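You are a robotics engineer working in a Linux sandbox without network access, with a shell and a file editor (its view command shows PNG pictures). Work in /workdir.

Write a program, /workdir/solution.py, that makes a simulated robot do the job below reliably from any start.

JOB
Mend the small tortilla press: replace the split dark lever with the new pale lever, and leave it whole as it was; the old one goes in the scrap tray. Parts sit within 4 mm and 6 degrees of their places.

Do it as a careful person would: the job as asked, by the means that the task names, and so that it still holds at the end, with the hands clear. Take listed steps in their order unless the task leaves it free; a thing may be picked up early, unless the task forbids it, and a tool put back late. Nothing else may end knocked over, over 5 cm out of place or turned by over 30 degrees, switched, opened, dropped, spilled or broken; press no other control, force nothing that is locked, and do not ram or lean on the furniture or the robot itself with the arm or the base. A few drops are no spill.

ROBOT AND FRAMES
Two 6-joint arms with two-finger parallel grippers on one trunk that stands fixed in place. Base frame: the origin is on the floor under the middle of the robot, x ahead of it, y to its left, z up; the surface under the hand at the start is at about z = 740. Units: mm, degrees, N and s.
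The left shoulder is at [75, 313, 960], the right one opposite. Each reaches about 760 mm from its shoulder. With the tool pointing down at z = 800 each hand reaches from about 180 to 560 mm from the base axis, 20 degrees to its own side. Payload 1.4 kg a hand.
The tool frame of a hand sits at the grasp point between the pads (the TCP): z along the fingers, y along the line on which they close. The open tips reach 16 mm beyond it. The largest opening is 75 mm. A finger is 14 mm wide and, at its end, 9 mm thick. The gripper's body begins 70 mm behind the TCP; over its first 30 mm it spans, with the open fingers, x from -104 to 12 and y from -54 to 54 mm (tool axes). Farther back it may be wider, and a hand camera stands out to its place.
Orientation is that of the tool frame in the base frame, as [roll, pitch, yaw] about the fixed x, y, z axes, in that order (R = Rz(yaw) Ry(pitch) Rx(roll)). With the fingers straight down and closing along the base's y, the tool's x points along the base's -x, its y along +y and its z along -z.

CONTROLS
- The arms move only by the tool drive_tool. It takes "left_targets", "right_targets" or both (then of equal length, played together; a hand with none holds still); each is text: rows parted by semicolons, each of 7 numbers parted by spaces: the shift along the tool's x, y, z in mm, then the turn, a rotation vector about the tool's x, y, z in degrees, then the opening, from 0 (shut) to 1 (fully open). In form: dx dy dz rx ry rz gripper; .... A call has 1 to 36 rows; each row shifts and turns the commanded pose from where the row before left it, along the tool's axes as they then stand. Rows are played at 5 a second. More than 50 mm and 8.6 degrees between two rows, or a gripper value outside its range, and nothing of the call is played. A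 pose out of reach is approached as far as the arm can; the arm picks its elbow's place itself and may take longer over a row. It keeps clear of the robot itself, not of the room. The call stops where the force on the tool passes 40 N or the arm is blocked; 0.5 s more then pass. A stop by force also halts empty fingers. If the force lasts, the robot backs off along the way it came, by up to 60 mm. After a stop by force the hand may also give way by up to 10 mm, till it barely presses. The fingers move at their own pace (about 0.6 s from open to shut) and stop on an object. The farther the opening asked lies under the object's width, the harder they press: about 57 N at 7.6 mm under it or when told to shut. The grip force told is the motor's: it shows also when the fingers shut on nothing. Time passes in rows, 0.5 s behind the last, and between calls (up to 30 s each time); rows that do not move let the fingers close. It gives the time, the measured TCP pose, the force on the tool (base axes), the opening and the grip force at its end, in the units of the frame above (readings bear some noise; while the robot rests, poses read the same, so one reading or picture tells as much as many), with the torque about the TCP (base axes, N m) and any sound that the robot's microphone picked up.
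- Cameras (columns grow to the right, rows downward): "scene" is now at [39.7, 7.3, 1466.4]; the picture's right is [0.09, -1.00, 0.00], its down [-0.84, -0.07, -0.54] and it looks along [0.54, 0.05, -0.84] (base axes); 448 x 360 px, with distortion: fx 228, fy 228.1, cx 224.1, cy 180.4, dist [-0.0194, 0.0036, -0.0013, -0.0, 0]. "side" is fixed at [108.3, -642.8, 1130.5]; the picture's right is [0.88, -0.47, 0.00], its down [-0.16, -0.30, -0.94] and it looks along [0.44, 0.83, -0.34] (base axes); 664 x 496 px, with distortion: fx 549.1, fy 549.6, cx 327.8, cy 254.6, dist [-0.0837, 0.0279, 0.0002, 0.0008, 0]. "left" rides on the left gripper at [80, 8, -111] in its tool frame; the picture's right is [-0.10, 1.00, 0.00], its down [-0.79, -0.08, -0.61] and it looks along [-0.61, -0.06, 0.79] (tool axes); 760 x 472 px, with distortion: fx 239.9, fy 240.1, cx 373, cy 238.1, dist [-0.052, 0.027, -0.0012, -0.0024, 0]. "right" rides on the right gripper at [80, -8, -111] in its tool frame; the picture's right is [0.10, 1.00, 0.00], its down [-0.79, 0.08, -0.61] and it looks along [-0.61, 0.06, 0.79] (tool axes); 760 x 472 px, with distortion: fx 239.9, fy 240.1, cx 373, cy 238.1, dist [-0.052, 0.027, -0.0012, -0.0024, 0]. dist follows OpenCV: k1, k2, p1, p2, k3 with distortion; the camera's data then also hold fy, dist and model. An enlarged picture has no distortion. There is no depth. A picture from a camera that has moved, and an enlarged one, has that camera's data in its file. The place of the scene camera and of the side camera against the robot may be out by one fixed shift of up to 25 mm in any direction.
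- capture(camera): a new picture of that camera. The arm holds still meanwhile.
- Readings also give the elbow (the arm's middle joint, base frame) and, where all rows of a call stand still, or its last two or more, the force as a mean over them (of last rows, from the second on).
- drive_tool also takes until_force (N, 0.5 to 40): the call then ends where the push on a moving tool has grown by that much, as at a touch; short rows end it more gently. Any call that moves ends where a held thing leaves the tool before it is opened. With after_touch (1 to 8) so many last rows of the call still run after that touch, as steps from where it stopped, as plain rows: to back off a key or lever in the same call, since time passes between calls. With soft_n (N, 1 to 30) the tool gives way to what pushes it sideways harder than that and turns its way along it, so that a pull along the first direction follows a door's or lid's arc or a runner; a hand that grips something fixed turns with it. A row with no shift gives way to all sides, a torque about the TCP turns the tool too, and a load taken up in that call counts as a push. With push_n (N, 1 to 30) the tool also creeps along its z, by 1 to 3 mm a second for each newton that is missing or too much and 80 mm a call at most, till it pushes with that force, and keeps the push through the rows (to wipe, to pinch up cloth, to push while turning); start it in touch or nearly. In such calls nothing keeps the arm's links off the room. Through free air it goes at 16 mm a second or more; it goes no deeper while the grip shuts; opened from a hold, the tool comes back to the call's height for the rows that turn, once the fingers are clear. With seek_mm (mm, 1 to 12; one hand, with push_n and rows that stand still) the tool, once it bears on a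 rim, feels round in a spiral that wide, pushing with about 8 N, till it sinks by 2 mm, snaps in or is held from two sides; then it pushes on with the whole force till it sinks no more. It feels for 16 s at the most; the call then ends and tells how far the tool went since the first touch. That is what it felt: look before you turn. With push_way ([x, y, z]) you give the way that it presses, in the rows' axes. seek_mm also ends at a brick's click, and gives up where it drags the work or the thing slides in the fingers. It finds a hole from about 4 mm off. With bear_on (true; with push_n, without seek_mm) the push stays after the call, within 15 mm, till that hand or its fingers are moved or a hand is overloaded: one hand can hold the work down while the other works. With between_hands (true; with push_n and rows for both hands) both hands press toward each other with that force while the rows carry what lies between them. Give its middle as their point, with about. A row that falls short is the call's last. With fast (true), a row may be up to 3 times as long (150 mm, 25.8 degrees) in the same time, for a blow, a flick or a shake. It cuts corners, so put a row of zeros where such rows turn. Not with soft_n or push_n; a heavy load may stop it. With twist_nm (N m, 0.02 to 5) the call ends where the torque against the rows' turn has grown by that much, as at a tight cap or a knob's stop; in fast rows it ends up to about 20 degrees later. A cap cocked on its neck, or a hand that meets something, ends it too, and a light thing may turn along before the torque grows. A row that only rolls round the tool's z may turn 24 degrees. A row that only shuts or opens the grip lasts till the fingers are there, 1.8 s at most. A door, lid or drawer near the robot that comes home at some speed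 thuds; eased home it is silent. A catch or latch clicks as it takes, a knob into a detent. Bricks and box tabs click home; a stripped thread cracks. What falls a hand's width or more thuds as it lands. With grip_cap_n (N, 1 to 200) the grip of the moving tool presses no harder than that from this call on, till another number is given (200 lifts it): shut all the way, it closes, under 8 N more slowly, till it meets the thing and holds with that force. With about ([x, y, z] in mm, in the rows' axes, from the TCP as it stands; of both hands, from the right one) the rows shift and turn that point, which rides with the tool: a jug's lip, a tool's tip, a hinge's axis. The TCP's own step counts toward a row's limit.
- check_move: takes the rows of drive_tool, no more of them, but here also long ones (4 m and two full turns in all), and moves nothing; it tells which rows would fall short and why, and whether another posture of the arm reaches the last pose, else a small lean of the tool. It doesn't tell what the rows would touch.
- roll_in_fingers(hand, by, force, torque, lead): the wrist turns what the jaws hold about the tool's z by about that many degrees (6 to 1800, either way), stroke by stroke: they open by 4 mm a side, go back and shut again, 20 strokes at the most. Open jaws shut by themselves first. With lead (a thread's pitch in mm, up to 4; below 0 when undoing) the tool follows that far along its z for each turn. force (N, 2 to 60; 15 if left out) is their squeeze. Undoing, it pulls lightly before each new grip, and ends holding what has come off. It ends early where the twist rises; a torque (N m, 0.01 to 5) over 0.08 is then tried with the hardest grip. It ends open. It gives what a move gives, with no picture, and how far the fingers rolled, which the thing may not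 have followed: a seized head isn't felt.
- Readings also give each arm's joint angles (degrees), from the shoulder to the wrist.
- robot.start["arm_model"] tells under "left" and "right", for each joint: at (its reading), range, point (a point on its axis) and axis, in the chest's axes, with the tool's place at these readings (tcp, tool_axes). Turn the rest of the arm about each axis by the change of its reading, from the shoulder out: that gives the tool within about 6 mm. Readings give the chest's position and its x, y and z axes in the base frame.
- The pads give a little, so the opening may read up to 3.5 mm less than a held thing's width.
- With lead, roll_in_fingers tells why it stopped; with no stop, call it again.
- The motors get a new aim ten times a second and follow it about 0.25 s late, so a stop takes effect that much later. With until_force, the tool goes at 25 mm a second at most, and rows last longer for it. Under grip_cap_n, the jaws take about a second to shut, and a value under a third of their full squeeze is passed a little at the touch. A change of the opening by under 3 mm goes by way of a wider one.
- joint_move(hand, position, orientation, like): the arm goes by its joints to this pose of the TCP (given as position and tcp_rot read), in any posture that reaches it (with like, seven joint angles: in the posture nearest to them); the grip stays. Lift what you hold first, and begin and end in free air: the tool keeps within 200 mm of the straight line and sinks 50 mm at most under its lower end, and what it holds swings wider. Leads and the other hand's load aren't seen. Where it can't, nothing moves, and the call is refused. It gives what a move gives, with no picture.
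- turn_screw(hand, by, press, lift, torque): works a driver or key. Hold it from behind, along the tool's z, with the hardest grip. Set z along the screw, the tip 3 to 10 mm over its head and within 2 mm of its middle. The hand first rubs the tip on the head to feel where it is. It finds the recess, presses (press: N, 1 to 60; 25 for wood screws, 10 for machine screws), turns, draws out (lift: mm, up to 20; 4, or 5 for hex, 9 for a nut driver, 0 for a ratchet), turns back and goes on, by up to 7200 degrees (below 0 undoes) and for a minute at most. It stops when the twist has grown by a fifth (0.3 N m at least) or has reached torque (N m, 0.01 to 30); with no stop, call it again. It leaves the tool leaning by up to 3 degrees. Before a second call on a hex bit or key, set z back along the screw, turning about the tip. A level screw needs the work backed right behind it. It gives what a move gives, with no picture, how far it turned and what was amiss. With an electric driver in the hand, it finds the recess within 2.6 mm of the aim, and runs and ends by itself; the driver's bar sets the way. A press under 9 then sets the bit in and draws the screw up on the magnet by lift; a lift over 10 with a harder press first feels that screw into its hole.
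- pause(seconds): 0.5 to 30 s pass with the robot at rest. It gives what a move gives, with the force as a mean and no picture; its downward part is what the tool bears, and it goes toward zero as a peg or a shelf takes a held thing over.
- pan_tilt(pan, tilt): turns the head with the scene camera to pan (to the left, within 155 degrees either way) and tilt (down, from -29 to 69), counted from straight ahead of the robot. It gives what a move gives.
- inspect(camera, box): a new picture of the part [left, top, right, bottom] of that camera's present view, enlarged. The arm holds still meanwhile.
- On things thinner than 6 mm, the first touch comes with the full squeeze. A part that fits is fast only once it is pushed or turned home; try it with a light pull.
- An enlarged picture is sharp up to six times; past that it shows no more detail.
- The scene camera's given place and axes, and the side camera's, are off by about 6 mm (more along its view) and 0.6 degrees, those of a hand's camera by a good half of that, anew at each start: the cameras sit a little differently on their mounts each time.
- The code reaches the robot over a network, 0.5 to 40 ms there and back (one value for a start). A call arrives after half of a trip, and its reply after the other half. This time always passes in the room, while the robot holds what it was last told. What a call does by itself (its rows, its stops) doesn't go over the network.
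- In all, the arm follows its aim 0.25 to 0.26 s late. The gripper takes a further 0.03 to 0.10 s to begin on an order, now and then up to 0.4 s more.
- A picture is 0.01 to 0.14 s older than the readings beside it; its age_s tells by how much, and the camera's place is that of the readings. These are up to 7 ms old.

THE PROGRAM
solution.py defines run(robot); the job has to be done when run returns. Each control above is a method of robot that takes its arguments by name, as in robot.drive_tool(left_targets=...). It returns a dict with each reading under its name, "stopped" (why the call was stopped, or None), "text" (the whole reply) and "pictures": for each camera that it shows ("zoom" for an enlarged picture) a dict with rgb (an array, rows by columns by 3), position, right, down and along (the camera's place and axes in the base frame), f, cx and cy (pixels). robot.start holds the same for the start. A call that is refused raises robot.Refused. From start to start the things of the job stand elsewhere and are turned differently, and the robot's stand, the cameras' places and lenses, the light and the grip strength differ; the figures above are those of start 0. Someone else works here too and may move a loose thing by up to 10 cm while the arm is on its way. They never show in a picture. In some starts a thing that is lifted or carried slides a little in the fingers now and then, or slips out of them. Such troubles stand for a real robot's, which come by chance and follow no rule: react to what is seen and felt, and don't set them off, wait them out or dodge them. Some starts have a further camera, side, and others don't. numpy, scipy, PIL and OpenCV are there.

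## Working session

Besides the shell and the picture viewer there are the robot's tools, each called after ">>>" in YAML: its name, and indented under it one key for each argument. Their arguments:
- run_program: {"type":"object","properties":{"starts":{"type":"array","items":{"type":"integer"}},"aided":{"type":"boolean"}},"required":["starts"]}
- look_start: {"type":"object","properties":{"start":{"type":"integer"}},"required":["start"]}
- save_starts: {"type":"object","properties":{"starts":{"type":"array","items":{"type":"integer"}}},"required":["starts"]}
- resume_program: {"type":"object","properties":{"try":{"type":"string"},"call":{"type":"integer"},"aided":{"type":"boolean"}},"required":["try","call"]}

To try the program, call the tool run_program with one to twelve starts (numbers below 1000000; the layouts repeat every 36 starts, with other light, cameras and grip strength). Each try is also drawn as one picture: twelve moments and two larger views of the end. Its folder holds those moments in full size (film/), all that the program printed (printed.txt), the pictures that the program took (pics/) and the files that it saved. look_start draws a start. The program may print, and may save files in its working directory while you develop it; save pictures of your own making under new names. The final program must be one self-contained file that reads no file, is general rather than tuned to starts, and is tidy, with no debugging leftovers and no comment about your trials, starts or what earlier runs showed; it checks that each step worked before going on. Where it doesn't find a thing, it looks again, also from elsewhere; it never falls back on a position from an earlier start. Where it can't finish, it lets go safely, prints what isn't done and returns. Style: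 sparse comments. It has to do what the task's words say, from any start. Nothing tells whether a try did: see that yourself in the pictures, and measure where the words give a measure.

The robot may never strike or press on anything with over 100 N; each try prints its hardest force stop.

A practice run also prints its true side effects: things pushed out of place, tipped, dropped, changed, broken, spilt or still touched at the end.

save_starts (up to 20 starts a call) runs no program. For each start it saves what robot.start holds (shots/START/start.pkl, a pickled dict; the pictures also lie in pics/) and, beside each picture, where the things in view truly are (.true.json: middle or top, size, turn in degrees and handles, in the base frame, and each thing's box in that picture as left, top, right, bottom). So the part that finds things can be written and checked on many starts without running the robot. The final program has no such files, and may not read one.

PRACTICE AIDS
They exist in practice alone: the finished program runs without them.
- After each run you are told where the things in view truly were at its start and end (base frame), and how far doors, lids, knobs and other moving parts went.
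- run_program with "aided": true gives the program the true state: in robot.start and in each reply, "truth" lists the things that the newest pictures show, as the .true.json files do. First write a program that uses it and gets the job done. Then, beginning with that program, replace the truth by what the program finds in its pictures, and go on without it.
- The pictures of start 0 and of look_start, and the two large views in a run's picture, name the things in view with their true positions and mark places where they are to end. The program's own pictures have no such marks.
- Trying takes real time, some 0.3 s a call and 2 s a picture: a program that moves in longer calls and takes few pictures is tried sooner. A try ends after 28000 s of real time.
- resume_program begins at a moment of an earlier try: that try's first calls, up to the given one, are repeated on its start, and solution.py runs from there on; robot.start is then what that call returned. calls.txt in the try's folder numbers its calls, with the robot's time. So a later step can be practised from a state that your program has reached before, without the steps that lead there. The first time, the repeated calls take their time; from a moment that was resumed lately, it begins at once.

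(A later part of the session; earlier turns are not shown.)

>>> run_program:
  starts: [180,181,182,183,184,185,186,187,188,189,190,191]

```text
start 180: the program ran to its end; ended at 368 s after 220 calls; force stops 0; side effects: none; picture: runs/044_start180/film.png
truly, at the start (base frame, mm): small tortilla press middle [483.0, 148.0, 798.0], turned -110.0 degrees; new pale lever middle [479.0, -69.0, 754.0], turned -178.0 degrees; red-knobbed pivot pin middle [517.0, 264.0, 838.0], turned -111.0 degrees; split dark lever middle [477.0, 134.0, 838.0], turned -110.0 degrees; mend tray top [462.0, -200.0, 744.0], turned -90.0 degrees; scrap tray middle [462.0, -200.0, 757.0], turned -90.0 degrees; small tortilla press lid middle [484.0, 157.0, 797.0], turned to -0.0 degrees (shut 0.0, open 105.0)
truly, at the end (base frame, mm): small tortilla press middle [483.0, 148.0, 798.0], turned -110.0 degrees; new pale lever middle [478.0, 133.0, 838.0], turned -110.0 degrees; red-knobbed pivot pin middle [517.0, 264.0, 838.0], turned -111.0 degrees; split dark lever middle [468.0, -200.0, 758.0], turned 180.0 degrees; mend tray top [462.0, -200.0, 744.0], turned -90.0 degrees; scrap tray middle [462.0, -200.0, 757.0], turned -90.0 degrees
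truly, parts that move: small tortilla press lid turns from 0 (shut) to 105 (open) degrees: -0 at the start, -0 to -0 on the way, -0 at the end
Done: the pale lever is pinned in the press and the dark one lies in the scrap tray.

start 181: the program ran to its end; ended at 334 s after 188 calls; force stops 0; side effects: none; picture: runs/044_start181/film.png
truly, at the start (base frame, mm): small tortilla press middle [545.0, 126.0, 798.0], turned -54.0 degrees; new pale lever middle [547.0, -87.0, 754.0], turned -2.0 degrees; red-knobbed pivot pin middle [467.0, 218.0, 838.0], turned -54.0 degrees; split dark lever middle [554.0, 114.0, 838.0], turned -54.0 degrees; mend tray top [512.0, -200.0, 744.0], turned -90.0 degrees; small tortilla press lid middle [538.0, 132.0, 797.0], turned to -0.0 degrees (shut 0.0, open 105.0); scrap tray middle [512.0, -200.0, 757.0], turned -90.0 degrees
truly, at the end (base frame, mm): small tortilla press middle [545.0, 126.0, 798.0], turned -54.0 degrees; new pale lever middle [554.0, 114.0, 838.0], turned -54.0 degrees; red-knobbed pivot pin middle [467.0, 218.0, 838.0], turned -54.0 degrees; split dark lever middle [522.0, -201.0, 758.0], turned 180.0 degrees; mend tray top [512.0, -200.0, 744.0], turned -90.0 degrees; scrap tray middle [512.0, -200.0, 757.0], turned -90.0 degrees
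truly, parts that move: small tortilla press lid turns from 0 (shut) to 105 (open) degrees: -0 at the start, -0 to -0 on the way, -0 at the end
Done: the pale lever is pinned in the press and the dark one lies in the scrap tray.

start 182: the program ran to its end; ended at 741 s after 391 calls; force stops 0; side effects: none; picture: runs/044_start182/film.png
truly, at the start (base frame, mm): small tortilla press middle [336.0, 96.0, 798.0], turned -125.0 degrees; new pale lever middle [329.0, -152.0, 754.0], turned -4.0 degrees; red-knobbed pivot pin middle [398.0, 199.0, 838.0], turned -125.0 degrees; split dark lever middle [327.0, 83.0, 838.0], turned -125.0 degrees; mend tray top [362.0, -250.0, 744.0], turned -90.0 degrees; small tortilla press lid middle [339.0, 103.0, 797.0], turned to -0.0 degrees (shut 0.0, open 105.0); scrap tray middle [362.0, -250.0, 757.0], turned -90.0 degrees; leaflet middle [655.0, 67.0, 873.0], turned -88.0 degrees
truly, at the end (base frame, mm): small tortilla press middle [336.0, 96.0, 798.0], turned -125.0 degrees; new pale lever middle [328.0, 82.0, 838.0], turned -125.0 degrees; red-knobbed pivot pin middle [399.0, 198.0, 838.0], turned -125.0 degrees; split dark lever middle [358.0, -252.0, 758.0], turned 180.0 degrees; mend tray top [362.0, -250.0, 744.0], turned -90.0 degrees; scrap tray middle [362.0, -250.0, 757.0], turned -90.0 degrees; small tortilla press lid middle [339.0, 103.0, 797.0], turned to -0.0 degrees (shut 0.0, open 105.0)
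truly, parts that move: small tortilla press lid turns from 0 (shut) to 105 (open) degrees: -0 at the start, -0 to -0 on the way, -0 at the end
Setback: something is in the lever's way.
Setback: the left arm fell short: stopped in row 10 (left hand): the held thing left the tool; the commanded pose is now the measured one.
Setback: the right arm fell short: stopped in row 10 (right hand): the held thing left the tool; the commanded pose is now the measured one.
Setback: the pale lever doesn't come up.
Done: the pale lever is pinned in the press and the dark one lies in the scrap tray.

start 183: the program ran to its end; ended at 532 s after 303 calls; force stops 0; side effects: none; picture: runs/044_start183/film.png
truly, at the start (base frame, mm): small tortilla press middle [461.0, 182.0, 798.0], turned -111.0 degrees; new pale lever middle [457.0, -48.0, 754.0], turned 3.0 degrees; red-knobbed pivot pin middle [496.0, 297.0, 838.0], turned -111.0 degrees; split dark lever middle [455.0, 167.0, 838.0], turned -111.0 degrees; mend tray top [462.0, -150.0, 744.0], turned -90.0 degrees; small tortilla press lid middle [462.0, 190.0, 797.0], turned to -0.0 degrees (shut 0.0, open 105.0); scrap tray middle [462.0, -150.0, 757.0], turned -90.0 degrees
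truly, at the end (base frame, mm): small tortilla press middle [461.0, 182.0, 798.0], turned -111.0 degrees; new pale lever middle [455.0, 167.0, 838.0], turned -112.0 degrees; red-knobbed pivot pin middle [497.0, 296.0, 838.0], turned -111.0 degrees; split dark lever middle [462.0, -153.0, 758.0], turned -179.0 degrees; mend tray top [462.0, -150.0, 744.0], turned -90.0 degrees; small tortilla press lid middle [462.0, 190.0, 797.0], turned to -0.0 degrees (shut 0.0, open 105.0); scrap tray middle [462.0, -150.0, 757.0], turned -90.0 degrees
truly, parts that move: small tortilla press lid turns from 0 (shut) to 105 (open) degrees: -0 at the start, -0 to -0 on the way, -0 at the end
Setback: the hand doesn't get to the dark lever.
Done: the pale lever is pinned in the press and the dark one lies in the scrap tray.

start 184: the program ran to its end; ended at 302 s after 176 calls; force stops 0; side effects: none; picture: runs/044_start184/film.png
truly, at the start (base frame, mm): small tortilla press middle [450.0, 128.0, 798.0], turned -93.0 degrees; new pale lever middle [344.0, -94.0, 754.0], turned 6.0 degrees; red-knobbed pivot pin middle [448.0, 249.0, 838.0], turned -93.0 degrees; split dark lever middle [450.0, 113.0, 838.0], turned -93.0 degrees; mend tray top [362.0, -250.0, 744.0], turned -90.0 degrees; small tortilla press lid middle [449.0, 136.0, 797.0], turned to -0.0 degrees (shut 0.0, open 105.0); scrap tray middle [362.0, -250.0, 757.0], turned -90.0 degrees; leaflet middle [708.0, 41.0, 873.0], turned -91.0 degrees
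truly, at the end (base frame, mm): small tortilla press middle [450.0, 128.0, 798.0], turned -93.0 degrees; new pale lever middle [449.0, 113.0, 838.0], turned -93.0 degrees; red-knobbed pivot pin middle [448.0, 249.0, 838.0], turned -93.0 degrees; split dark lever middle [369.0, -248.0, 758.0], turned 180.0 degrees; mend tray top [362.0, -250.0, 744.0], turned -90.0 degrees; scrap tray middle [362.0, -250.0, 757.0], turned -90.0 degrees; small tortilla press lid middle [449.0, 136.0, 797.0], turned to -0.0 degrees (shut 0.0, open 105.0)
truly, parts that move: small tortilla press lid turns from 0 (shut) to 105 (open) degrees: -0 at the start, -0 to -0 on the way, -0 at the end
Done: the pale lever is pinned in the press and the dark one lies in the scrap tray.

start 185: the program ran to its end; ended at 369 s after 223 calls; force stops 0; side effects: none; picture: runs/044_start185/film.png
truly, at the start (base frame, mm): small tortilla press middle [525.0, 35.0, 798.0], turned -65.0 degrees; new pale lever middle [562.0, -180.0, 754.0], turned -4.0 degrees; red-knobbed pivot pin middle [465.0, 140.0, 838.0], turned -65.0 degrees; split dark lever middle [531.0, 21.0, 838.0], turned -65.0 degrees; mend tray top [562.0, -300.0, 744.0], turned -90.0 degrees; small tortilla press lid middle [519.0, 42.0, 797.0], turned to -0.0 degrees (shut 0.0, open 105.0); scrap tray middle [562.0, -300.0, 757.0], turned -90.0 degrees
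truly, at the end (base frame, mm): small tortilla press middle [525.0, 35.0, 798.0], turned -65.0 degrees; new pale lever middle [531.0, 21.0, 838.0], turned -65.0 degrees; red-knobbed pivot pin middle [466.0, 140.0, 838.0], turned -65.0 degrees; split dark lever middle [562.0, -303.0, 758.0], turned -180.0 degrees; mend tray top [562.0, -300.0, 744.0], turned -90.0 degrees; scrap tray middle [562.0, -300.0, 757.0], turned -90.0 degrees
truly, parts that move: small tortilla press lid turns from 0 (shut) to 105 (open) degrees: -0 at the start, -0 to -0 on the way, -0 at the end
Done: the pale lever is pinned in the press and the dark one lies in the scrap tray.

start 186: the program ran to its end; ended at 406 s after 248 calls; force stops 0; side effects: none; picture: runs/044_start186/film.png
truly, at the start (base frame, mm): small tortilla press middle [486.0, 176.0, 798.0], turned -93.0 degrees; new pale lever middle [534.0, -15.0, 754.0], turned -2.0 degrees; red-knobbed pivot pin middle [483.0, 297.0, 838.0], turned -93.0 degrees; split dark lever middle [485.0, 161.0, 838.0], turned -93.0 degrees; mend tray top [512.0, -150.0, 744.0], turned -90.0 degrees; scrap tray middle [512.0, -150.0, 757.0], turned -90.0 degrees; small tortilla press lid middle [484.0, 185.0, 797.0], turned to -0.0 degrees (shut 0.0, open 105.0)
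truly, at the end (base frame, mm): small tortilla press middle [486.0, 176.0, 798.0], turned -93.0 degrees; new pale lever middle [485.0, 161.0, 838.0], turned -93.0 degrees; red-knobbed pivot pin middle [484.0, 297.0, 838.0], turned -93.0 degrees; split dark lever middle [516.0, -149.0, 758.0], turned 180.0 degrees; mend tray top [512.0, -150.0, 744.0], turned -90.0 degrees; small tortilla press lid middle [484.0, 185.0, 797.0], turned to -0.0 degrees (shut 0.0, open 105.0)
truly, parts that move: small tortilla press lid turns from 0 (shut) to 105 (open) degrees: -0 at the start, -0 to -0 on the way, -0 at the end
Setback: the pale lever has left the fingers.
Done: the pale lever is pinned in the press and the dark one lies in the scrap tray.

start 187: the program ran to its end; ended at 387 s after 222 calls; force stops 0; side effects: none; picture: runs/044_start187/film.png
truly, at the start (base frame, mm): small tortilla press middle [397.0, 4.0, 798.0], turned -104.0 degrees; new pale lever middle [446.0, -202.0, 754.0], turned 4.0 degrees; red-knobbed pivot pin middle [418.0, 123.0, 838.0], turned -104.0 degrees; split dark lever middle [393.0, -11.0, 838.0], turned -104.0 degrees; mend tray top [412.0, -300.0, 744.0], turned -90.0 degrees; small tortilla press lid middle [397.0, 13.0, 797.0], turned to -0.0 degrees (shut 0.0, open 105.0); scrap tray middle [412.0, -300.0, 757.0], turned -90.0 degrees
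truly, at the end (base frame, mm): small tortilla press middle [397.0, 4.0, 798.0], turned -104.0 degrees; new pale lever middle [394.0, -11.0, 838.0], turned -104.0 degrees; red-knobbed pivot pin middle [419.0, 123.0, 838.0], turned -104.0 degrees; split dark lever middle [402.0, -302.0, 758.0], turned -179.0 degrees; mend tray top [412.0, -300.0, 744.0], turned -90.0 degrees; scrap tray middle [412.0, -300.0, 757.0], turned -90.0 degrees
truly, parts that move: small tortilla press lid turns from 0 (shut) to 105 (open) degrees: -0 at the start, -0 to -0 on the way, -0 at the end
Setback: the pale lever isn't where it was.
Done: the pale lever is pinned in the press and the dark one lies in the scrap tray.

start 188: the program ran to its end; ended at 415 s after 251 calls; force stops 0; side effects: none; picture: runs/044_start188/film.png
truly, at the start (base frame, mm): small tortilla press middle [518.0, 199.0, 798.0], turned -40.0 degrees; new pale lever middle [505.0, -39.0, 754.0], turned 174.0 degrees; red-knobbed pivot pin middle [421.0, 271.0, 838.0], turned -40.0 degrees; split dark lever middle [530.0, 189.0, 838.0], turned -40.0 degrees; mend tray top [527.0, -172.0, 744.0], turned 82.0 degrees; small tortilla press lid middle [511.0, 203.0, 797.0], turned to -0.0 degrees (shut 0.0, open 105.0); scrap tray middle [527.0, -172.0, 757.0], turned 82.0 degrees
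truly, at the end (base frame, mm): small tortilla press middle [518.0, 199.0, 798.0], turned -40.0 degrees; new pale lever middle [530.0, 189.0, 838.0], turned -40.0 degrees; red-knobbed pivot pin middle [421.0, 271.0, 838.0], turned -40.0 degrees; split dark lever middle [528.0, -178.0, 758.0], turned -7.0 degrees; mend tray top [527.0, -172.0, 744.0], turned 82.0 degrees; small tortilla press lid middle [511.0, 203.0, 797.0], turned to -0.0 degrees (shut 0.0, open 105.0)
truly, parts that move: small tortilla press lid turns from 0 (shut) to 105 (open) degrees: -0 at the start, -0 to -0 on the way, -0 at the end
Done: the pale lever is pinned in the press and the dark one lies in the scrap tray.

start 189: the program ran to its end; ended at 615 s after 340 calls; force stops 0; side effects: none; picture: runs/044_start189/film.png
truly, at the start (base frame, mm): small tortilla press middle [496.0, 57.0, 798.0], turned -80.0 degrees; new pale lever middle [536.0, -138.0, 754.0], turned 4.0 degrees; red-knobbed pivot pin middle [466.0, 174.0, 838.0], turned -80.0 degrees; split dark lever middle [499.0, 42.0, 838.0], turned -80.0 degrees; mend tray top [512.0, -250.0, 744.0], turned -90.0 degrees; small tortilla press lid middle [492.0, 65.0, 797.0], turned to -0.0 degrees (shut 0.0, open 105.0); scrap tray middle [512.0, -250.0, 757.0], turned -90.0 degrees
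truly, at the end (base frame, mm): small tortilla press middle [496.0, 57.0, 798.0], turned -80.0 degrees; new pale lever middle [497.0, 42.0, 838.0], turned -80.0 degrees; red-knobbed pivot pin middle [466.0, 174.0, 838.0], turned -80.0 degrees; split dark lever middle [489.0, -233.0, 758.0], turned 180.0 degrees; mend tray top [512.0, -250.0, 744.0], turned -90.0 degrees; scrap tray middle [512.0, -250.0, 757.0], turned -90.0 degrees
truly, parts that move: small tortilla press lid turns from 0 (shut) to 105 (open) degrees: -0 at the start, -0 to -0 on the way, -0 at the end
Setback: the right arm fell short: stopped in row 8 (right hand): the held thing left the tool; the commanded pose is now the measured one.
Setback: the scrap tray isn't where it was.
Setback: the right arm fell short: stopped in row 2 (right hand): the held thing left the tool; the commanded pose is now the measured one.
Done: the pale lever is pinned in the press and the dark one lies in the scrap tray.

start 190: the program ran to its end; ended at 499 s after 306 calls; force stops 0; side effects: none; picture: runs/044_start190/film.png
truly, at the start (base frame, mm): small tortilla press middle [562.0, 171.0, 798.0], turned -59.0 degrees; new pale lever middle [500.0, -68.0, 754.0], turned -6.0 degrees; red-knobbed pivot pin middle [493.0, 269.0, 838.0], turned -59.0 degrees; split dark lever middle [569.0, 157.0, 838.0], turned -59.0 degrees; mend tray top [512.0, -200.0, 744.0], turned -90.0 degrees; small tortilla press lid middle [556.0, 177.0, 797.0], turned to -0.0 degrees (shut 0.0, open 105.0); scrap tray middle [512.0, -200.0, 757.0], turned -90.0 degrees
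truly, at the end (base frame, mm): small tortilla press middle [562.0, 171.0, 798.0], turned -59.0 degrees; new pale lever middle [568.0, 156.0, 838.0], turned -60.0 degrees; red-knobbed pivot pin middle [493.0, 270.0, 838.0], turned -59.0 degrees; split dark lever middle [517.0, -202.0, 758.0], turned -180.0 degrees; mend tray top [512.0, -200.0, 744.0], turned -90.0 degrees; scrap tray middle [512.0, -200.0, 757.0], turned -90.0 degrees
truly, parts that move: small tortilla press lid turns from 0 (shut) to 105 (open) degrees: -0 at the start, -0 to -0 on the way, -0 at the end
Done: the pale lever is pinned in the press and the dark one lies in the scrap tray.

start 191: the program ran to its end; ended at 387 s after 225 calls; force stops 0; side effects: none; picture: runs/044_start191/film.png
truly, at the start (base frame, mm): small tortilla press middle [442.0, 5.0, 798.0], turned -56.0 degrees; new pale lever middle [517.0, -234.0, 754.0], turned 2.0 degrees; red-knobbed pivot pin middle [368.0, 99.0, 838.0], turned -56.0 degrees; split dark lever middle [451.0, -8.0, 838.0], turned -56.0 degrees; mend tray top [462.0, -350.0, 744.0], turned -90.0 degrees; small tortilla press lid middle [436.0, 10.0, 797.0], turned to -0.0 degrees (shut 0.0, open 105.0); scrap tray middle [462.0, -350.0, 757.0], turned -90.0 degrees
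truly, at the end (base frame, mm): small tortilla press middle [442.0, 5.0, 798.0], turned -56.0 degrees; new pale lever middle [452.0, -7.0, 838.0], turned -56.0 degrees; red-knobbed pivot pin middle [368.0, 100.0, 838.0], turned -56.0 degrees; split dark lever middle [464.0, -351.0, 758.0], turned -180.0 degrees; mend tray top [462.0, -350.0, 744.0], turned -90.0 degrees; scrap tray middle [462.0, -350.0, 757.0], turned -90.0 degrees
truly, parts that move: small tortilla press lid turns from 0 (shut) to 105 (open) degrees: -0 at the start, -0 to -0 on the way, -0 at the end
Done: the pale lever is pinned in the press and the dark one lies in the scrap tray.
```

View /workdir/runs/044_start182/film.png

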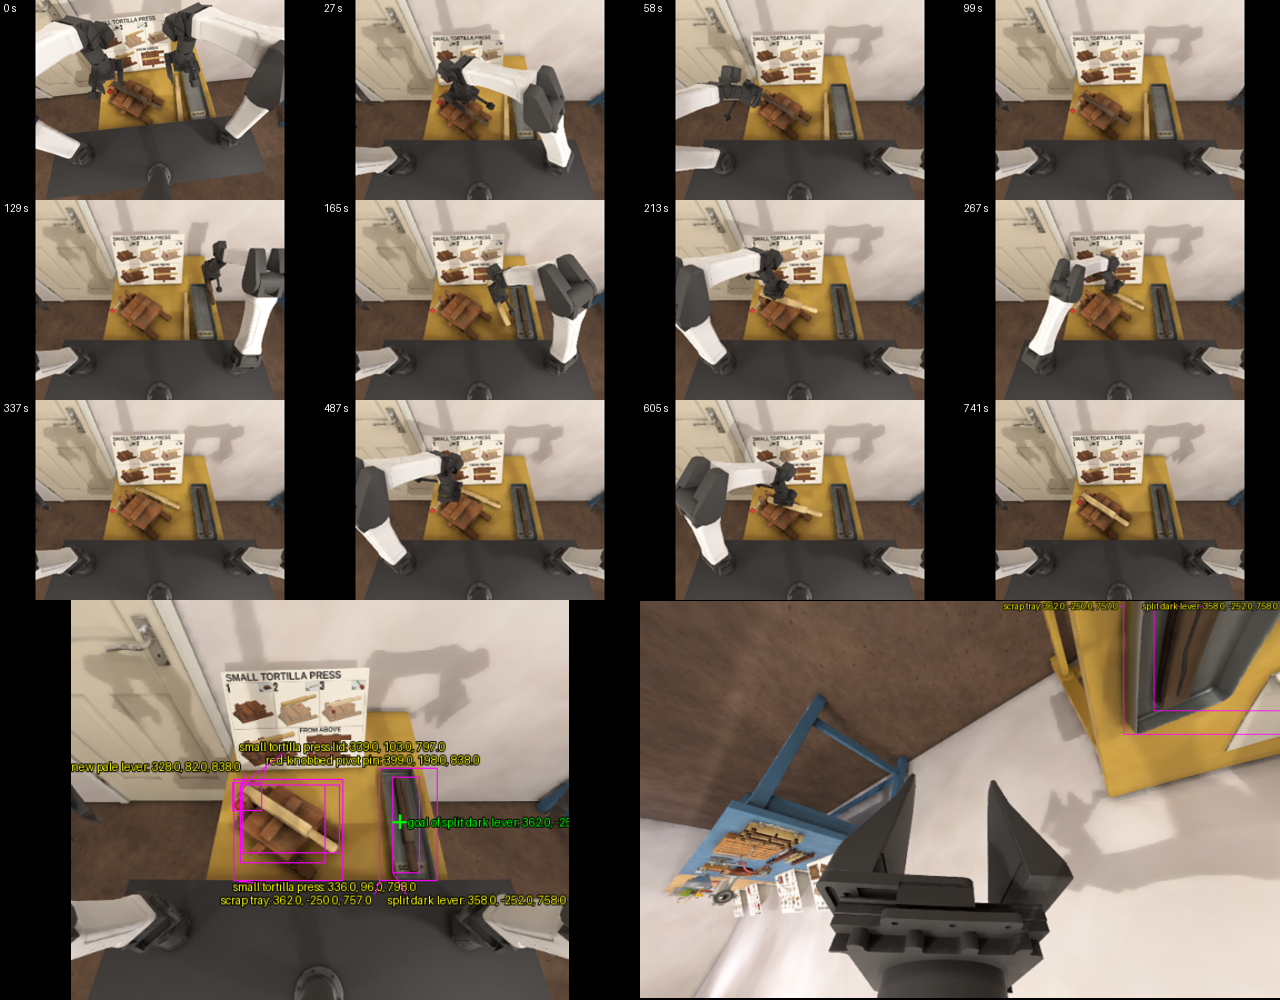

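View /workdir/runs/044_start189/film.png

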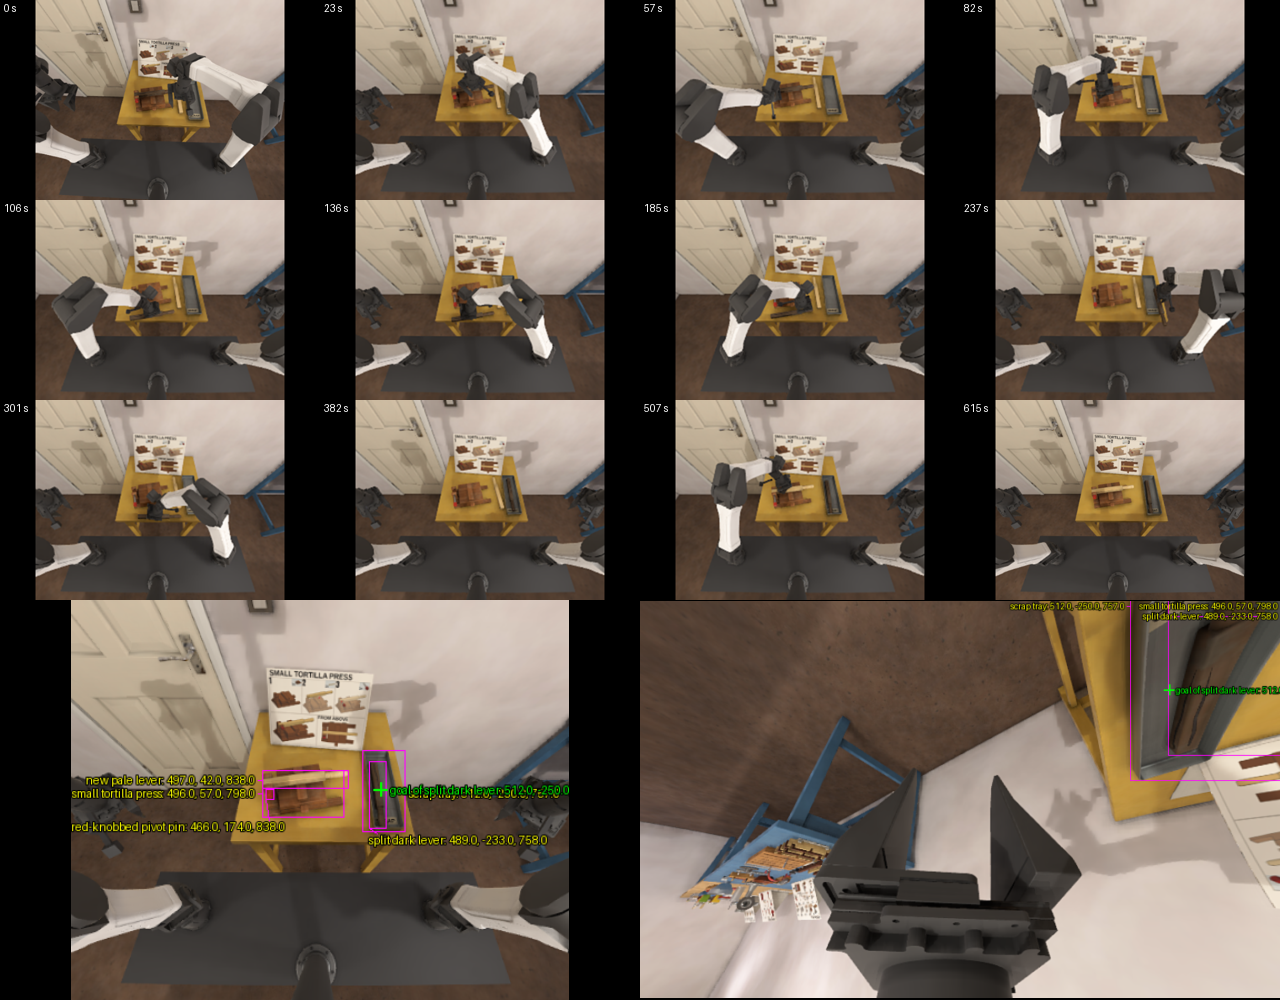

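View /workdir/runs/044_start180/film.png

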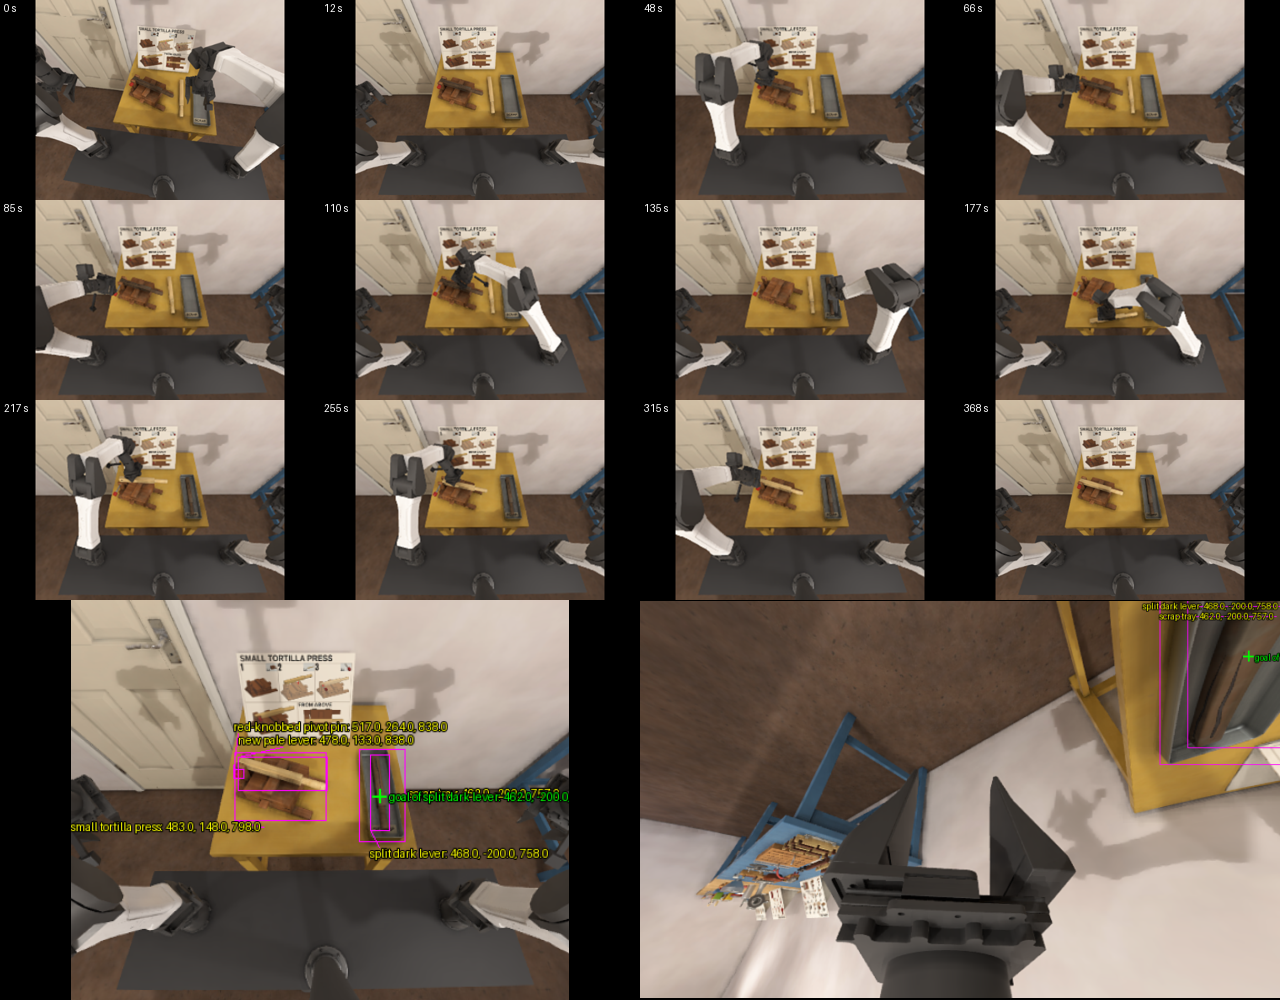

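```bash
ls /workdir/runs/044_start182 /workdir/runs/044_start182/film; cat /workdir/runs/044_start182/printed.txt; head -30 /workdir/runs/044_start182/calls.txt | cut -c1-200
```

```text
/workdir/runs/044_start182:
calls.txt
film
film.png
pics
printed.txt
solution.py

/workdir/runs/044_start182/film:
00_0s.png
01_27s.png
02_58s.png
03_99s.png
04_129s.png
05_165s.png
06_213s.png
07_267s.png
08_337s.png
09_487s.png
10_605s.png
11_741s.png
Setback: something is in the lever's way.
Setback: the left arm fell short: stopped in row 10 (left hand): the held thing left the tool; the commanded pose is now the measured one.
Setback: the right arm fell short: stopped in row 10 (right hand): the held thing left the tool; the commanded pose is now the measured one.
Setback: the pale lever doesn't come up.
Done: the pale lever is pinned in the press and the dark one lies in the scrap tray.
1 1.1 s pan_tilt
2 1.9 s drive_tool
3 2.6 s drive_tool
4 8.4 s drive_tool
5 14.4 s drive_tool
6 14.4 s capture
7 14.4 s inspect
8 18.0 s inspect
9 19.0 s inspect
10 26.9 s drive_tool
11 27.6 s drive_tool
12 27.6 s inspect
13 28.1 s capture
14 37.1 s drive_tool
15 43.4 s drive_tool
16 44.1 s drive_tool
17 44.1 s inspect
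18 44.9 s capture
19 51.7 s drive_tool
20 52.4 s drive_tool
21 52.5 s capture
22 58.1 s drive_tool
23 58.8 s drive_tool
24 58.8 s capture
25 62.2 s drive_tool
26 63.3 s drive_tool
27 64.4 s drive_tool
28 65.6 s drive_tool
29 66.3 s drive_tool
30 66.3 s capture
```

```bash
cd /workdir/runs/044_start189; ls pics | grep png | tr '\n' ' '; echo; awk '{print $1,$2,$4}' calls.txt | sed -n 60,215p | tr '\n' ';'
```

```text
000_left.png 000_right.png 000_scene.png 000_side.png 008_scene.png 009_zoom.png 010_zoom.png 011_zoom.png 015_zoom.png 016_right.png 022_zoom.png 023_left.png 027_left.png 031_left.png 036_left.png 041_left.png 044_left.png 049_left.png 057_left.png 061_left.png 064_left.png 072_left.png 075_left.png 087_right.png 091_right.png 099_right.png 110_zoom.png 111_zoom.png 112_zoom.png 113_zoom.png 117_left.png 120_left.png 124_left.png 140_right.png 144_right.png 151_right.png 154_right.png 159_right.png 171_zoom.png 172_zoom.png 173_zoom.png 174_zoom.png 177_left.png 182_right.png 185_right.png 192_right.png 194_right.png 196_right.png 205_right.png 209_right.png 216_right.png 226_zoom.png 227_zoom.png 228_zoom.png 229_zoom.png 232_left.png 237_right.png 240_right.png 249_right.png 251_right.png 261_left.png 264_left.png 273_left.png 277_left.png 285_left.png 288_left.png 297_left.png 306_left.png 313_left.png 316_left.png 321_left.png 327_left.png 332_left.png 335_left.png 338_left.png 344_left.png 351_left.png 354_left.png 360_left.png 364_left.png 367_left.png 370_left.png 377_left.png 384_zoom.png 385_zoom.png 
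60 108.5 drive_tool;61 109.2 drive_tool;62 110.5 drive_tool;63 111.9 drive_tool;64 113.8 drive_tool;65 121.5 drive_tool;66 128.2 drive_tool;67 128.9 drive_tool;68 128.9 capture;69 136.3 drive_tool;70 137.0 drive_tool;71 137.0 capture;72 138.7 drive_tool;73 140.4 drive_tool;74 141.5 drive_tool;75 142.2 drive_tool;76 143.7 drive_tool;77 146.3 drive_tool;78 146.3 capture;79 148.9 drive_tool;80 149.6 joint_move;81 150.4 joint_move;82 151.1 drive_tool;83 151.8 drive_tool;84 153.3 drive_tool;85 155.2 drive_tool;86 162.7 drive_tool;87 162.7 inspect;88 165.3 inspect;89 166.8 inspect;90 167.6 inspect;91 174.3 drive_tool;92 175.0 drive_tool;93 175.0 capture;94 180.4 drive_tool;95 181.2 drive_tool;96 181.2 capture;97 184.8 drive_tool;98 185.5 drive_tool;99 185.5 capture;100 187.9 drive_tool;101 189.6 drive_tool;102 190.7 drive_tool;103 191.4 drive_tool;104 192.9 drive_tool;105 197.1 drive_tool;106 198.4 drive_tool;107 199.7 drive_tool;108 201.6 drive_tool;109 209.5 drive_tool;110 210.2 drive_tool;111 216.6 drive_tool;112 217.3 drive_tool;113 217.3 capture;114 221.8 drive_tool;115 222.5 drive_tool;116 222.5 capture;117 224.4 drive_tool;118 225.1 drive_tool;119 226.8 drive_tool;120 227.5 drive_tool;121 229.1 drive_tool;122 231.6 drive_tool;123 231.6 capture;124 237.4 drive_tool;125 237.4 capture;126 238.5 drive_tool;127 239.2 drive_tool;128 241.6 drive_tool;129 247.5 drive_tool;130 247.5 capture;131 249.7 drive_tool;132 250.8 drive_tool;133 251.9 drive_tool;134 253.0 drive_tool;135 253.7 drive_tool;136 255.0 drive_tool;137 256.3 drive_tool;138 258.3 drive_tool;139 265.6 drive_tool;140 265.6 inspect;141 268.5 inspect;142 269.9 inspect;143 270.7 inspect;144 277.8 drive_tool;145 278.5 drive_tool;146 278.5 capture;147 285.7 drive_tool;148 292.7 drive_tool;149 293.4 drive_tool;150 293.4 capture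;151 297.2 drive_tool;152 298.0 drive_tool;153 298.0 capture;154 299.7 drive_tool;155 301.4 drive_tool;156 302.1 drive_tool;157 303.4 drive_tool;158 305.9 drive_tool;159 305.9 capture;160 312.0 drive_tool;161 312.0 capture;162 316.7 drive_tool;163 316.7 capture;164 318.9 drive_tool;165 319.6 drive_tool;166 320.9 drive_tool;167 322.3 drive_tool;168 324.2 drive_tool;169 330.5 drive_tool;170 331.2 drive_tool;171 331.2 capture;172 336.5 drive_tool;173 337.2 drive_tool;174 337.2 capture;175 339.1 drive_tool;176 340.9 drive_tool;177 342.0 drive_tool;178 342.7 drive_tool;179 344.0 drive_tool;180 346.5 drive_tool;181 346.6 capture;182 347.7 drive_tool;183 348.4 joint_move;184 349.1 joint_move;185 349.8 drive_tool;186 350.6 drive_tool;187 352.1 drive_tool;188 354.0 drive_tool;189 359.6 drive_tool;190 359.6 inspect;191 362.8 inspect;192 364.4 inspect;193 365.5 inspect;194 371.7 drive_tool;195 372.4 drive_tool;196 372.4 capture;197 381.9 drive_tool;198 387.1 drive_tool;199 387.8 drive_tool;200 387.8 capture;201 392.6 drive_tool;202 393.4 drive_tool;203 393.4 capture;204 395.3 drive_tool;205 397.0 drive_tool;206 398.1 drive_tool;207 399.2 drive_tool;208 400.0 drive_tool;209 401.3 drive_tool;210 403.8 drive_tool;211 403.8 capture;212 408.0 drive_tool;213 408.0 capture;214 410.2 drive_tool;215 410.9 drive_tool;
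```

```bash
cd /workdir/runs/044_start189/pics; python3 -c "
import cv2,numpy as np
names='154_right 159_right 171_zoom 185_right 192_right 194_right 196_right 205_right 226_zoom'.split()
ims=[]
for n in names:
    im=cv2.imread(n+'.png'); im=cv2.resize(im,(600,400)); cv2.putText(im,n,(5,20),0,0.7,(0,255,0),2); ims.append(im)
cv2.imwrite('/tmp/m.png',np.vstack([np.hstack(ims[i:i+3]) for i in (0,3,6)]))"
```

```text
(no output)
```

View /tmp/m.png

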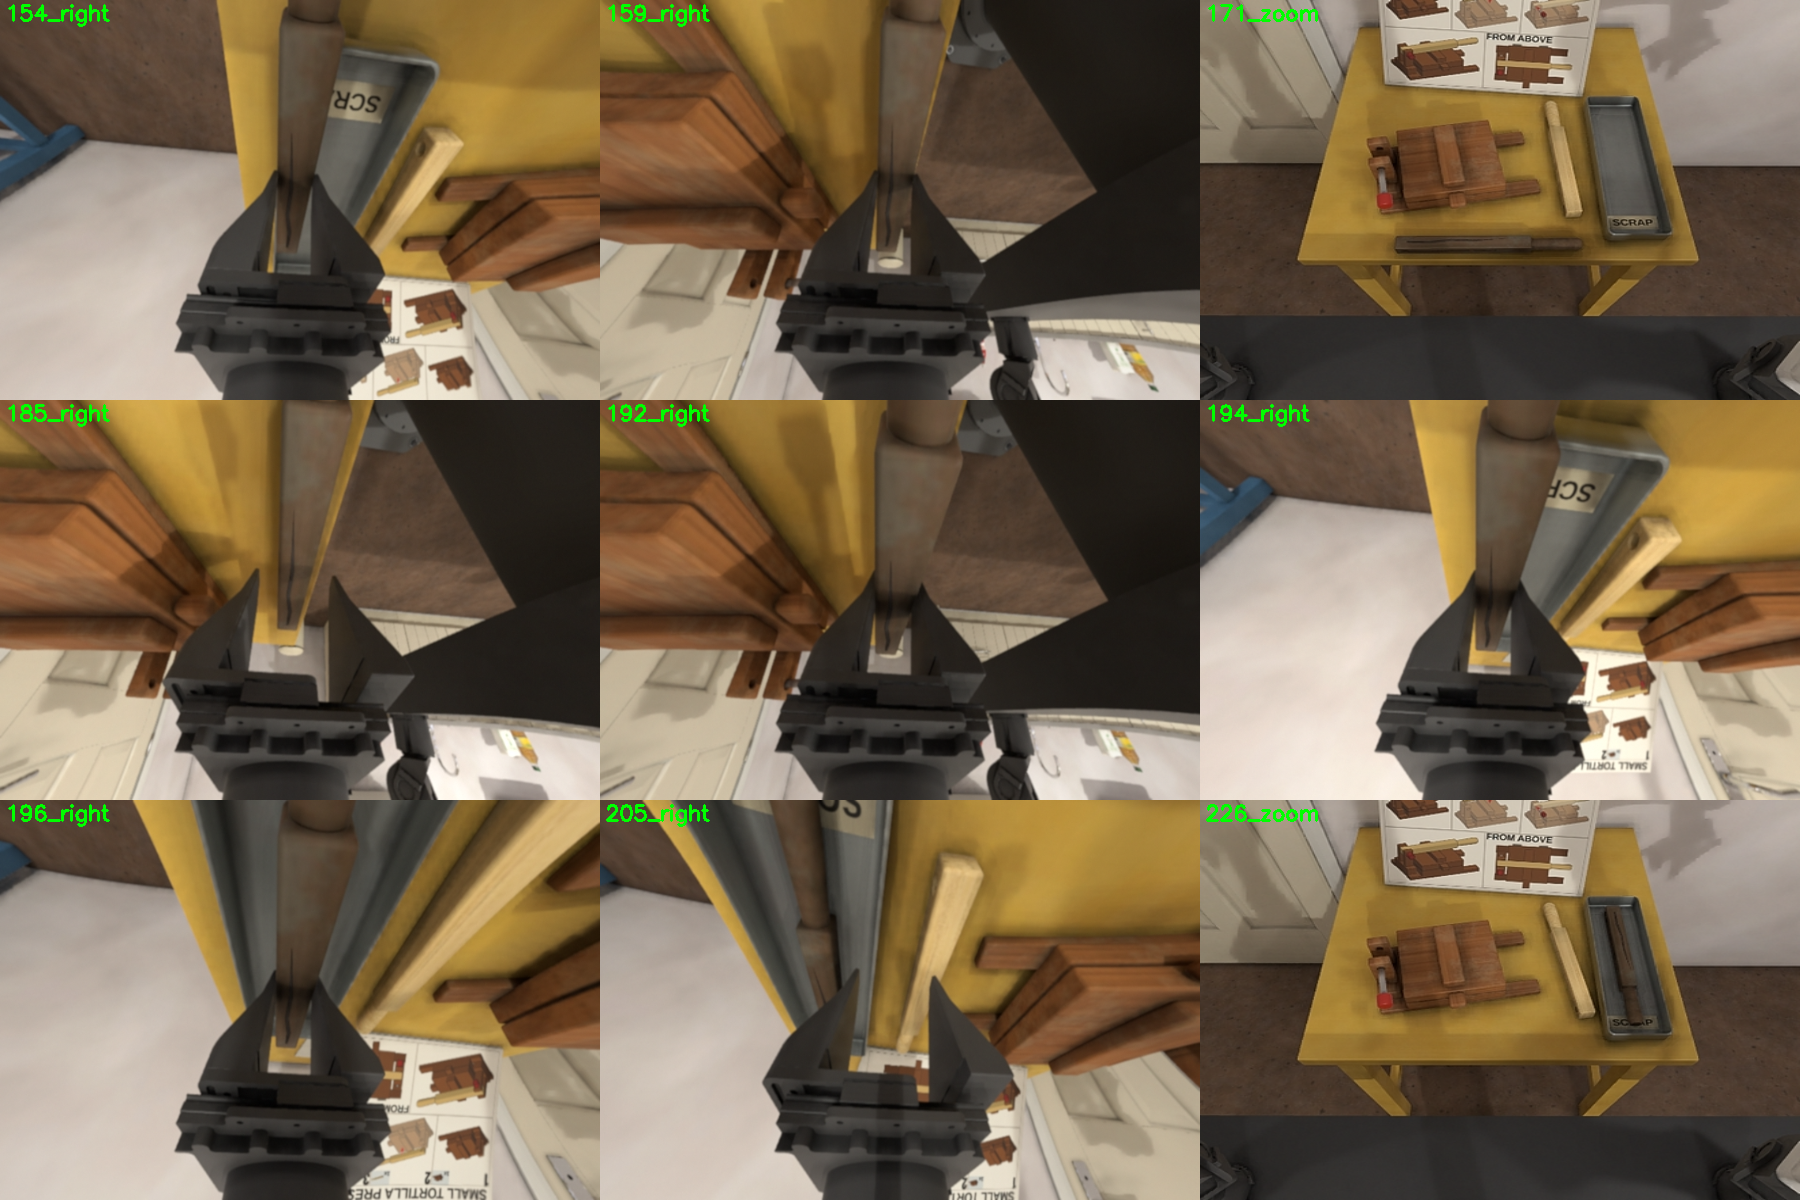

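```bash
cd /workdir/dev; cp ../solution.py /workdir/dev/final044.py; mkdir -p bak044; cp geo.py kin.py shapes.py vision.py arm.py room.py plan.py job.py bak044/; cat dbg.py; cat lg.py; cat vw.py; sh mk.sh dbg.py
```

```text
from job import *
import pickle, sys
np.set_printoptions(precision=1, suppress=True, linewidth=200)
COL={'table':(0,200,230),'new':(200,255,255),'old':(40,40,40),'press':(30,70,140),'tray':(150,150,150),'pin':(0,0,255),'leaflet':(255,200,200)}
def six(T): return np.r_[T[:3,3],turn_of(T)]
def flat(x,y,z,a): return about(Z,a,(x,y,z))
def s6(T): return ' '.join('%.1f'%v for v in six(T))
class D: moves=[]; n=0; view=None; im=None; log=[]; depth=0; time=0; calls=0; job=None; truth={}
def log(*a):
    D.log.append('%5.0f %3d '%(D.time,D.calls)+'  '*D.depth+' '.join(str(x) for x in a))
def flush():
    if D.view is not None: cv2.imwrite('d%03d.jpg'%D.n,D.im,[1,88])
    pickle.dump(D.moves,open('moves.pkl','wb'))
    open('log.txt','w').write('\n'.join(D.log)+'\n')
_locate=locate
def locate(view,name,T,offsets,doubt,others,count=2,centre=None):
    R,q=_locate(view,name,T,offsets,doubt,others,count,centre)
    if view is not D.view:
        flush();D.view=view;D.n+=1;D.im=view.rgb[:,:,::-1].copy()
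        D.im[view.hidden>0]=D.im[view.hidden>0]*0.8+np.array([40,0,0])
        cv2.putText(D.im,str(D.n),(4,22),0,0.8,(0,0,255),2)
        pickle.dump(dict(png=cv2.imencode('.png',view.rgb)[1],f=view.focus[0],fy=view.focus[1],cx=view.centre[0],cy=view.centre[1],dist=view.dist,pose=view.pose,hidden=np.packbits(view.hidden>0),name=name,T=T,truth=dict(D.truth),others=dict(others),at=dict(D.job.room.at),tc=[a.table_colour for a in D.job.arms]+[D.job.room.table_colour]),open('d%03d.pkl'%D.n,'wb'))
    m=colour_match(view,name,R[None])[0]
    if count>1 or q+m>1.3 and view.pose[2,3]<1300:
        p=view.contour(name,R,others)[0]
        for u in view.project(p): cv2.circle(D.im,tuple(np.round(u*8).astype(int)),7,{'press':(0,255,0),'pin':(255,255,0),'tray':(0,255,255)}.get(name,(255,0,255)),-1,cv2.LINE_AA,3)
        log('#%d'%D.n,name,'q%.2f c%.2f'%(q,m),'d',s6(inv(T)@R))
    return R,q
def traced(cls,name,post=None):
    f=getattr(cls,name)
    def g(self,*a,**k):
        if not post: log(name,*[x.hand if isinstance(x,Arm) else x for x in a if isinstance(x,(Arm,str,list))])
        D.depth+=1
        try: r=f(self,*a,**k)
        except Exception as e:
            if not getattr(e,'told',0): log('!!',name,repr(e));print('t%d'%D.time,name,end=' ');e.told=1
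            raise
        finally: D.depth-=1
        if post: post(self,r,*a)
        return r
    setattr(cls,name,g)
for n in 'pull_closer survey calibrate check_pivot drag grasp_knob slide_pin let_go draw_pin drive_pin grasp lift lay hand_over set_down scrap seat align move_lever release recover'.split():
    if hasattr(Job,n): traced(Job,n)
def true_fork():
    t=D.truth
    if 'small tortilla press' not in t: return ''
    P=flat(*t['small tortilla press']['centre'][:2],838,t['small tortilla press']['yaw'])@frame((-120,0,0));o='TRUE'
    if 'red-knobbed pivot pin' in t: o+=' pin %s'%(apply(inv(P),t['red-knobbed pivot pin']['centre'])+[0,8.5,0])[1:]
    if 'new pale lever' in t and t['new pale lever']['centre'][2]>800: o+=' new %.1f'%(apply(inv(P),t['new pale lever']['centre'])[0]-135.5)
    return o
def _fork(j,r,arm,*a):
    m=j.room;log('fork out %.1f'%j.pin_out(),*[n+' %.1f'%m.on_press(n)[0,3] for n in ('old','new') if m.in_slot(n)],true_fork())
traced(Job,'see_pin',_fork)
traced(Job,'see_load',lambda j,r,arm,v:log('hold',inv(arm.hold)[:3,3],'pitch %.1f'%np.degrees(np.arccos(-arm.hold[2,2])),'w',arm.width,'on press',s6(inv(j.room.at['press'])@arm.pose@arm.hold)))
traced(Job,'bring',lambda j,r,*a:log('bring'))
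traced(Arm,'settle',lambda a,r,T,*x:log('settle %.1f'%a.miss(T),(inv(T)@a.pose)[:3,3],'F',D.reply[a.hand+'_ft_force']))
traced(Arm,'fingers',lambda a,r,o:log('fingers',o,a.width,D.reply[a.hand+'_gripper_force']))
traced(Arm,'learn_mount',lambda a,r:log('mount',a.mount[:3,3]))
traced(Arm,'learn_pose',lambda a,r,T:log('bias',a.bias[3:],a.shift) if a not in D.job.calibrated else 0)
def _hunt(m,r,view,name,*a):
    log('hunt',name,apply(r,BODIES[name].middle),'%.1f'%heading(r[:,0]),[(t['centre'],t['yaw']) for k,t in D.truth.items() if k=={'press':'small tortilla press','old':'split dark lever','new':'new pale lever','tray':'scrap tray'}[name]])
    for u in view.project(view.contour(name,r,{})[0]): cv2.circle(D.im,tuple(np.round(u*8).astype(int)),6,(255,0,0),-1,cv2.LINE_AA,3)
traced(Room,'hunt',_hunt);traced(Job,'glance')
_plan=plan_move
def plan_move(room,arms,name):
    r=_plan(room,arms,name);g=r[1]
    log('plan',r[0].hand,'x',g[0,3],'tw',180*(g[0,0]>0),'p',round(np.degrees(np.arccos(-g[2,2]))),'from',room.at[name][:3,3],round(heading(room.at[name][:,0])),'to',r[2][:3,3],round(heading(r[2][:,0])),r[3])
    return r
_send=Arm.send
def send(self,aims,hold=0,**o):
    q0=self.q.copy();a0=joints(self.hand,self.aim)
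    try: _send(self,aims,hold,**o)
    finally: D.moves.append(dict(hand=self.hand,q0=q0,a0=a0,aims=np.array(aims),hold=hold,q1=self.q.copy(),goal=getattr(self,'goal',None),load=self.load,t=D.time,w=self.width,drag=self.drag.copy()));self.goal=None
Arm.send=send
_follow=Arm.follow
def follow(self,path,*a,**o): self.goal=np.array(path[-1]);_follow(self,path,*a,**o)
Arm.follow=follow
class Spy:
    def __init__(s,robot): s.r=robot
    def __getattr__(s,k):
        v=getattr(s.r,k)
        if not callable(v) or k=='Refused': return v
        def g(**a):
            r=v(**a);D.calls+=1;D.time=r.get('time',D.time)
            if 'left_position' in r: D.reply=r
            for t in r.get('truth',()): D.truth[t['name']]=t
            if r.get('stopped'): log('STOPPED',r['stopped'],r['text'][:300].replace('\n',' / '))
            for key in r:
                if 'sound' in key or 'heard' in key or 'micro' in key: log('SOUND',key,r[key])
            return r
        return g
_init=Job.__init__
def _i(self,robot):
    for h in ('left','right'):
        if h not in robot.start['pictures']: robot.start['pictures'][h]=robot.capture(camera=h)['pictures'][h]
    D.job=self;_init(self,robot)
    if robot.start['time']>5:
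        for a in self.arms: a.anchor(robot.start)
_hole=hole_on_top
def hole_on_top(view,T):
    cross = np.array([X, Y, -X, -Y])
    spots = grid((16, 1), (5, 1), 0, 0, 0, 0)[:, None, :3] + Z * 14 + np.vstack([2 * cross, 9 * cross])
    pixels = view.project(apply(T, spots))
    light = view.sample(view.tones, pixels)[..., 2]
    r=_hole(view,T);log('hole %.3f'%((light[:, 4:].min(1) - light[:, :4].mean(1)) * view.shows(pixels).all(1)).max(),r)
    if view.pose[2,3]>1300: cv2.imwrite('hole%d.jpg'%D.time,view.rgb[:,:,::-1])
    return r
Job.__init__=_i
_run=run
def run(robot):
    try: _run(Spy(robot))
    except Exception as e:
        import traceback;t=traceback.extract_tb(e.__traceback__);print('FAILED',repr(e),[f.name+':%d'%f.lineno for f in t if f.name not in('g','run')][-4:])
    finally: flush()
import sys,glob,re
d=glob.glob(f'/workdir/runs/{int(sys.argv[1]):03d}_start{sys.argv[2]}')[0]
for l in open(d+'/log.txt'):
    w=l.split()
    if w and w[0].isdigit() and float(sys.argv[3])<=int(w[0])<=float(sys.argv[4]) and (len(sys.argv)<6 or re.search(sys.argv[5],l)):
        print(re.sub(r' +',' ',l.rstrip().split('TRUE')[0]).replace('-0.0','0').replace(' 0.0',' 0')[:150])
import sys,glob,cv2
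from mont import mont
ims=[]
for a in sys.argv[3:]:
    r,s,n=a.split(':')
    for k in n.split(','): ims.append(cv2.imread(glob.glob(f'/workdir/runs/{int(r):03d}_start{s}')[0]+f'/d{int(k):03d}.jpg'))
mont(ims,int(sys.argv[1]),'/tmp/m.png',float(sys.argv[2]))
```

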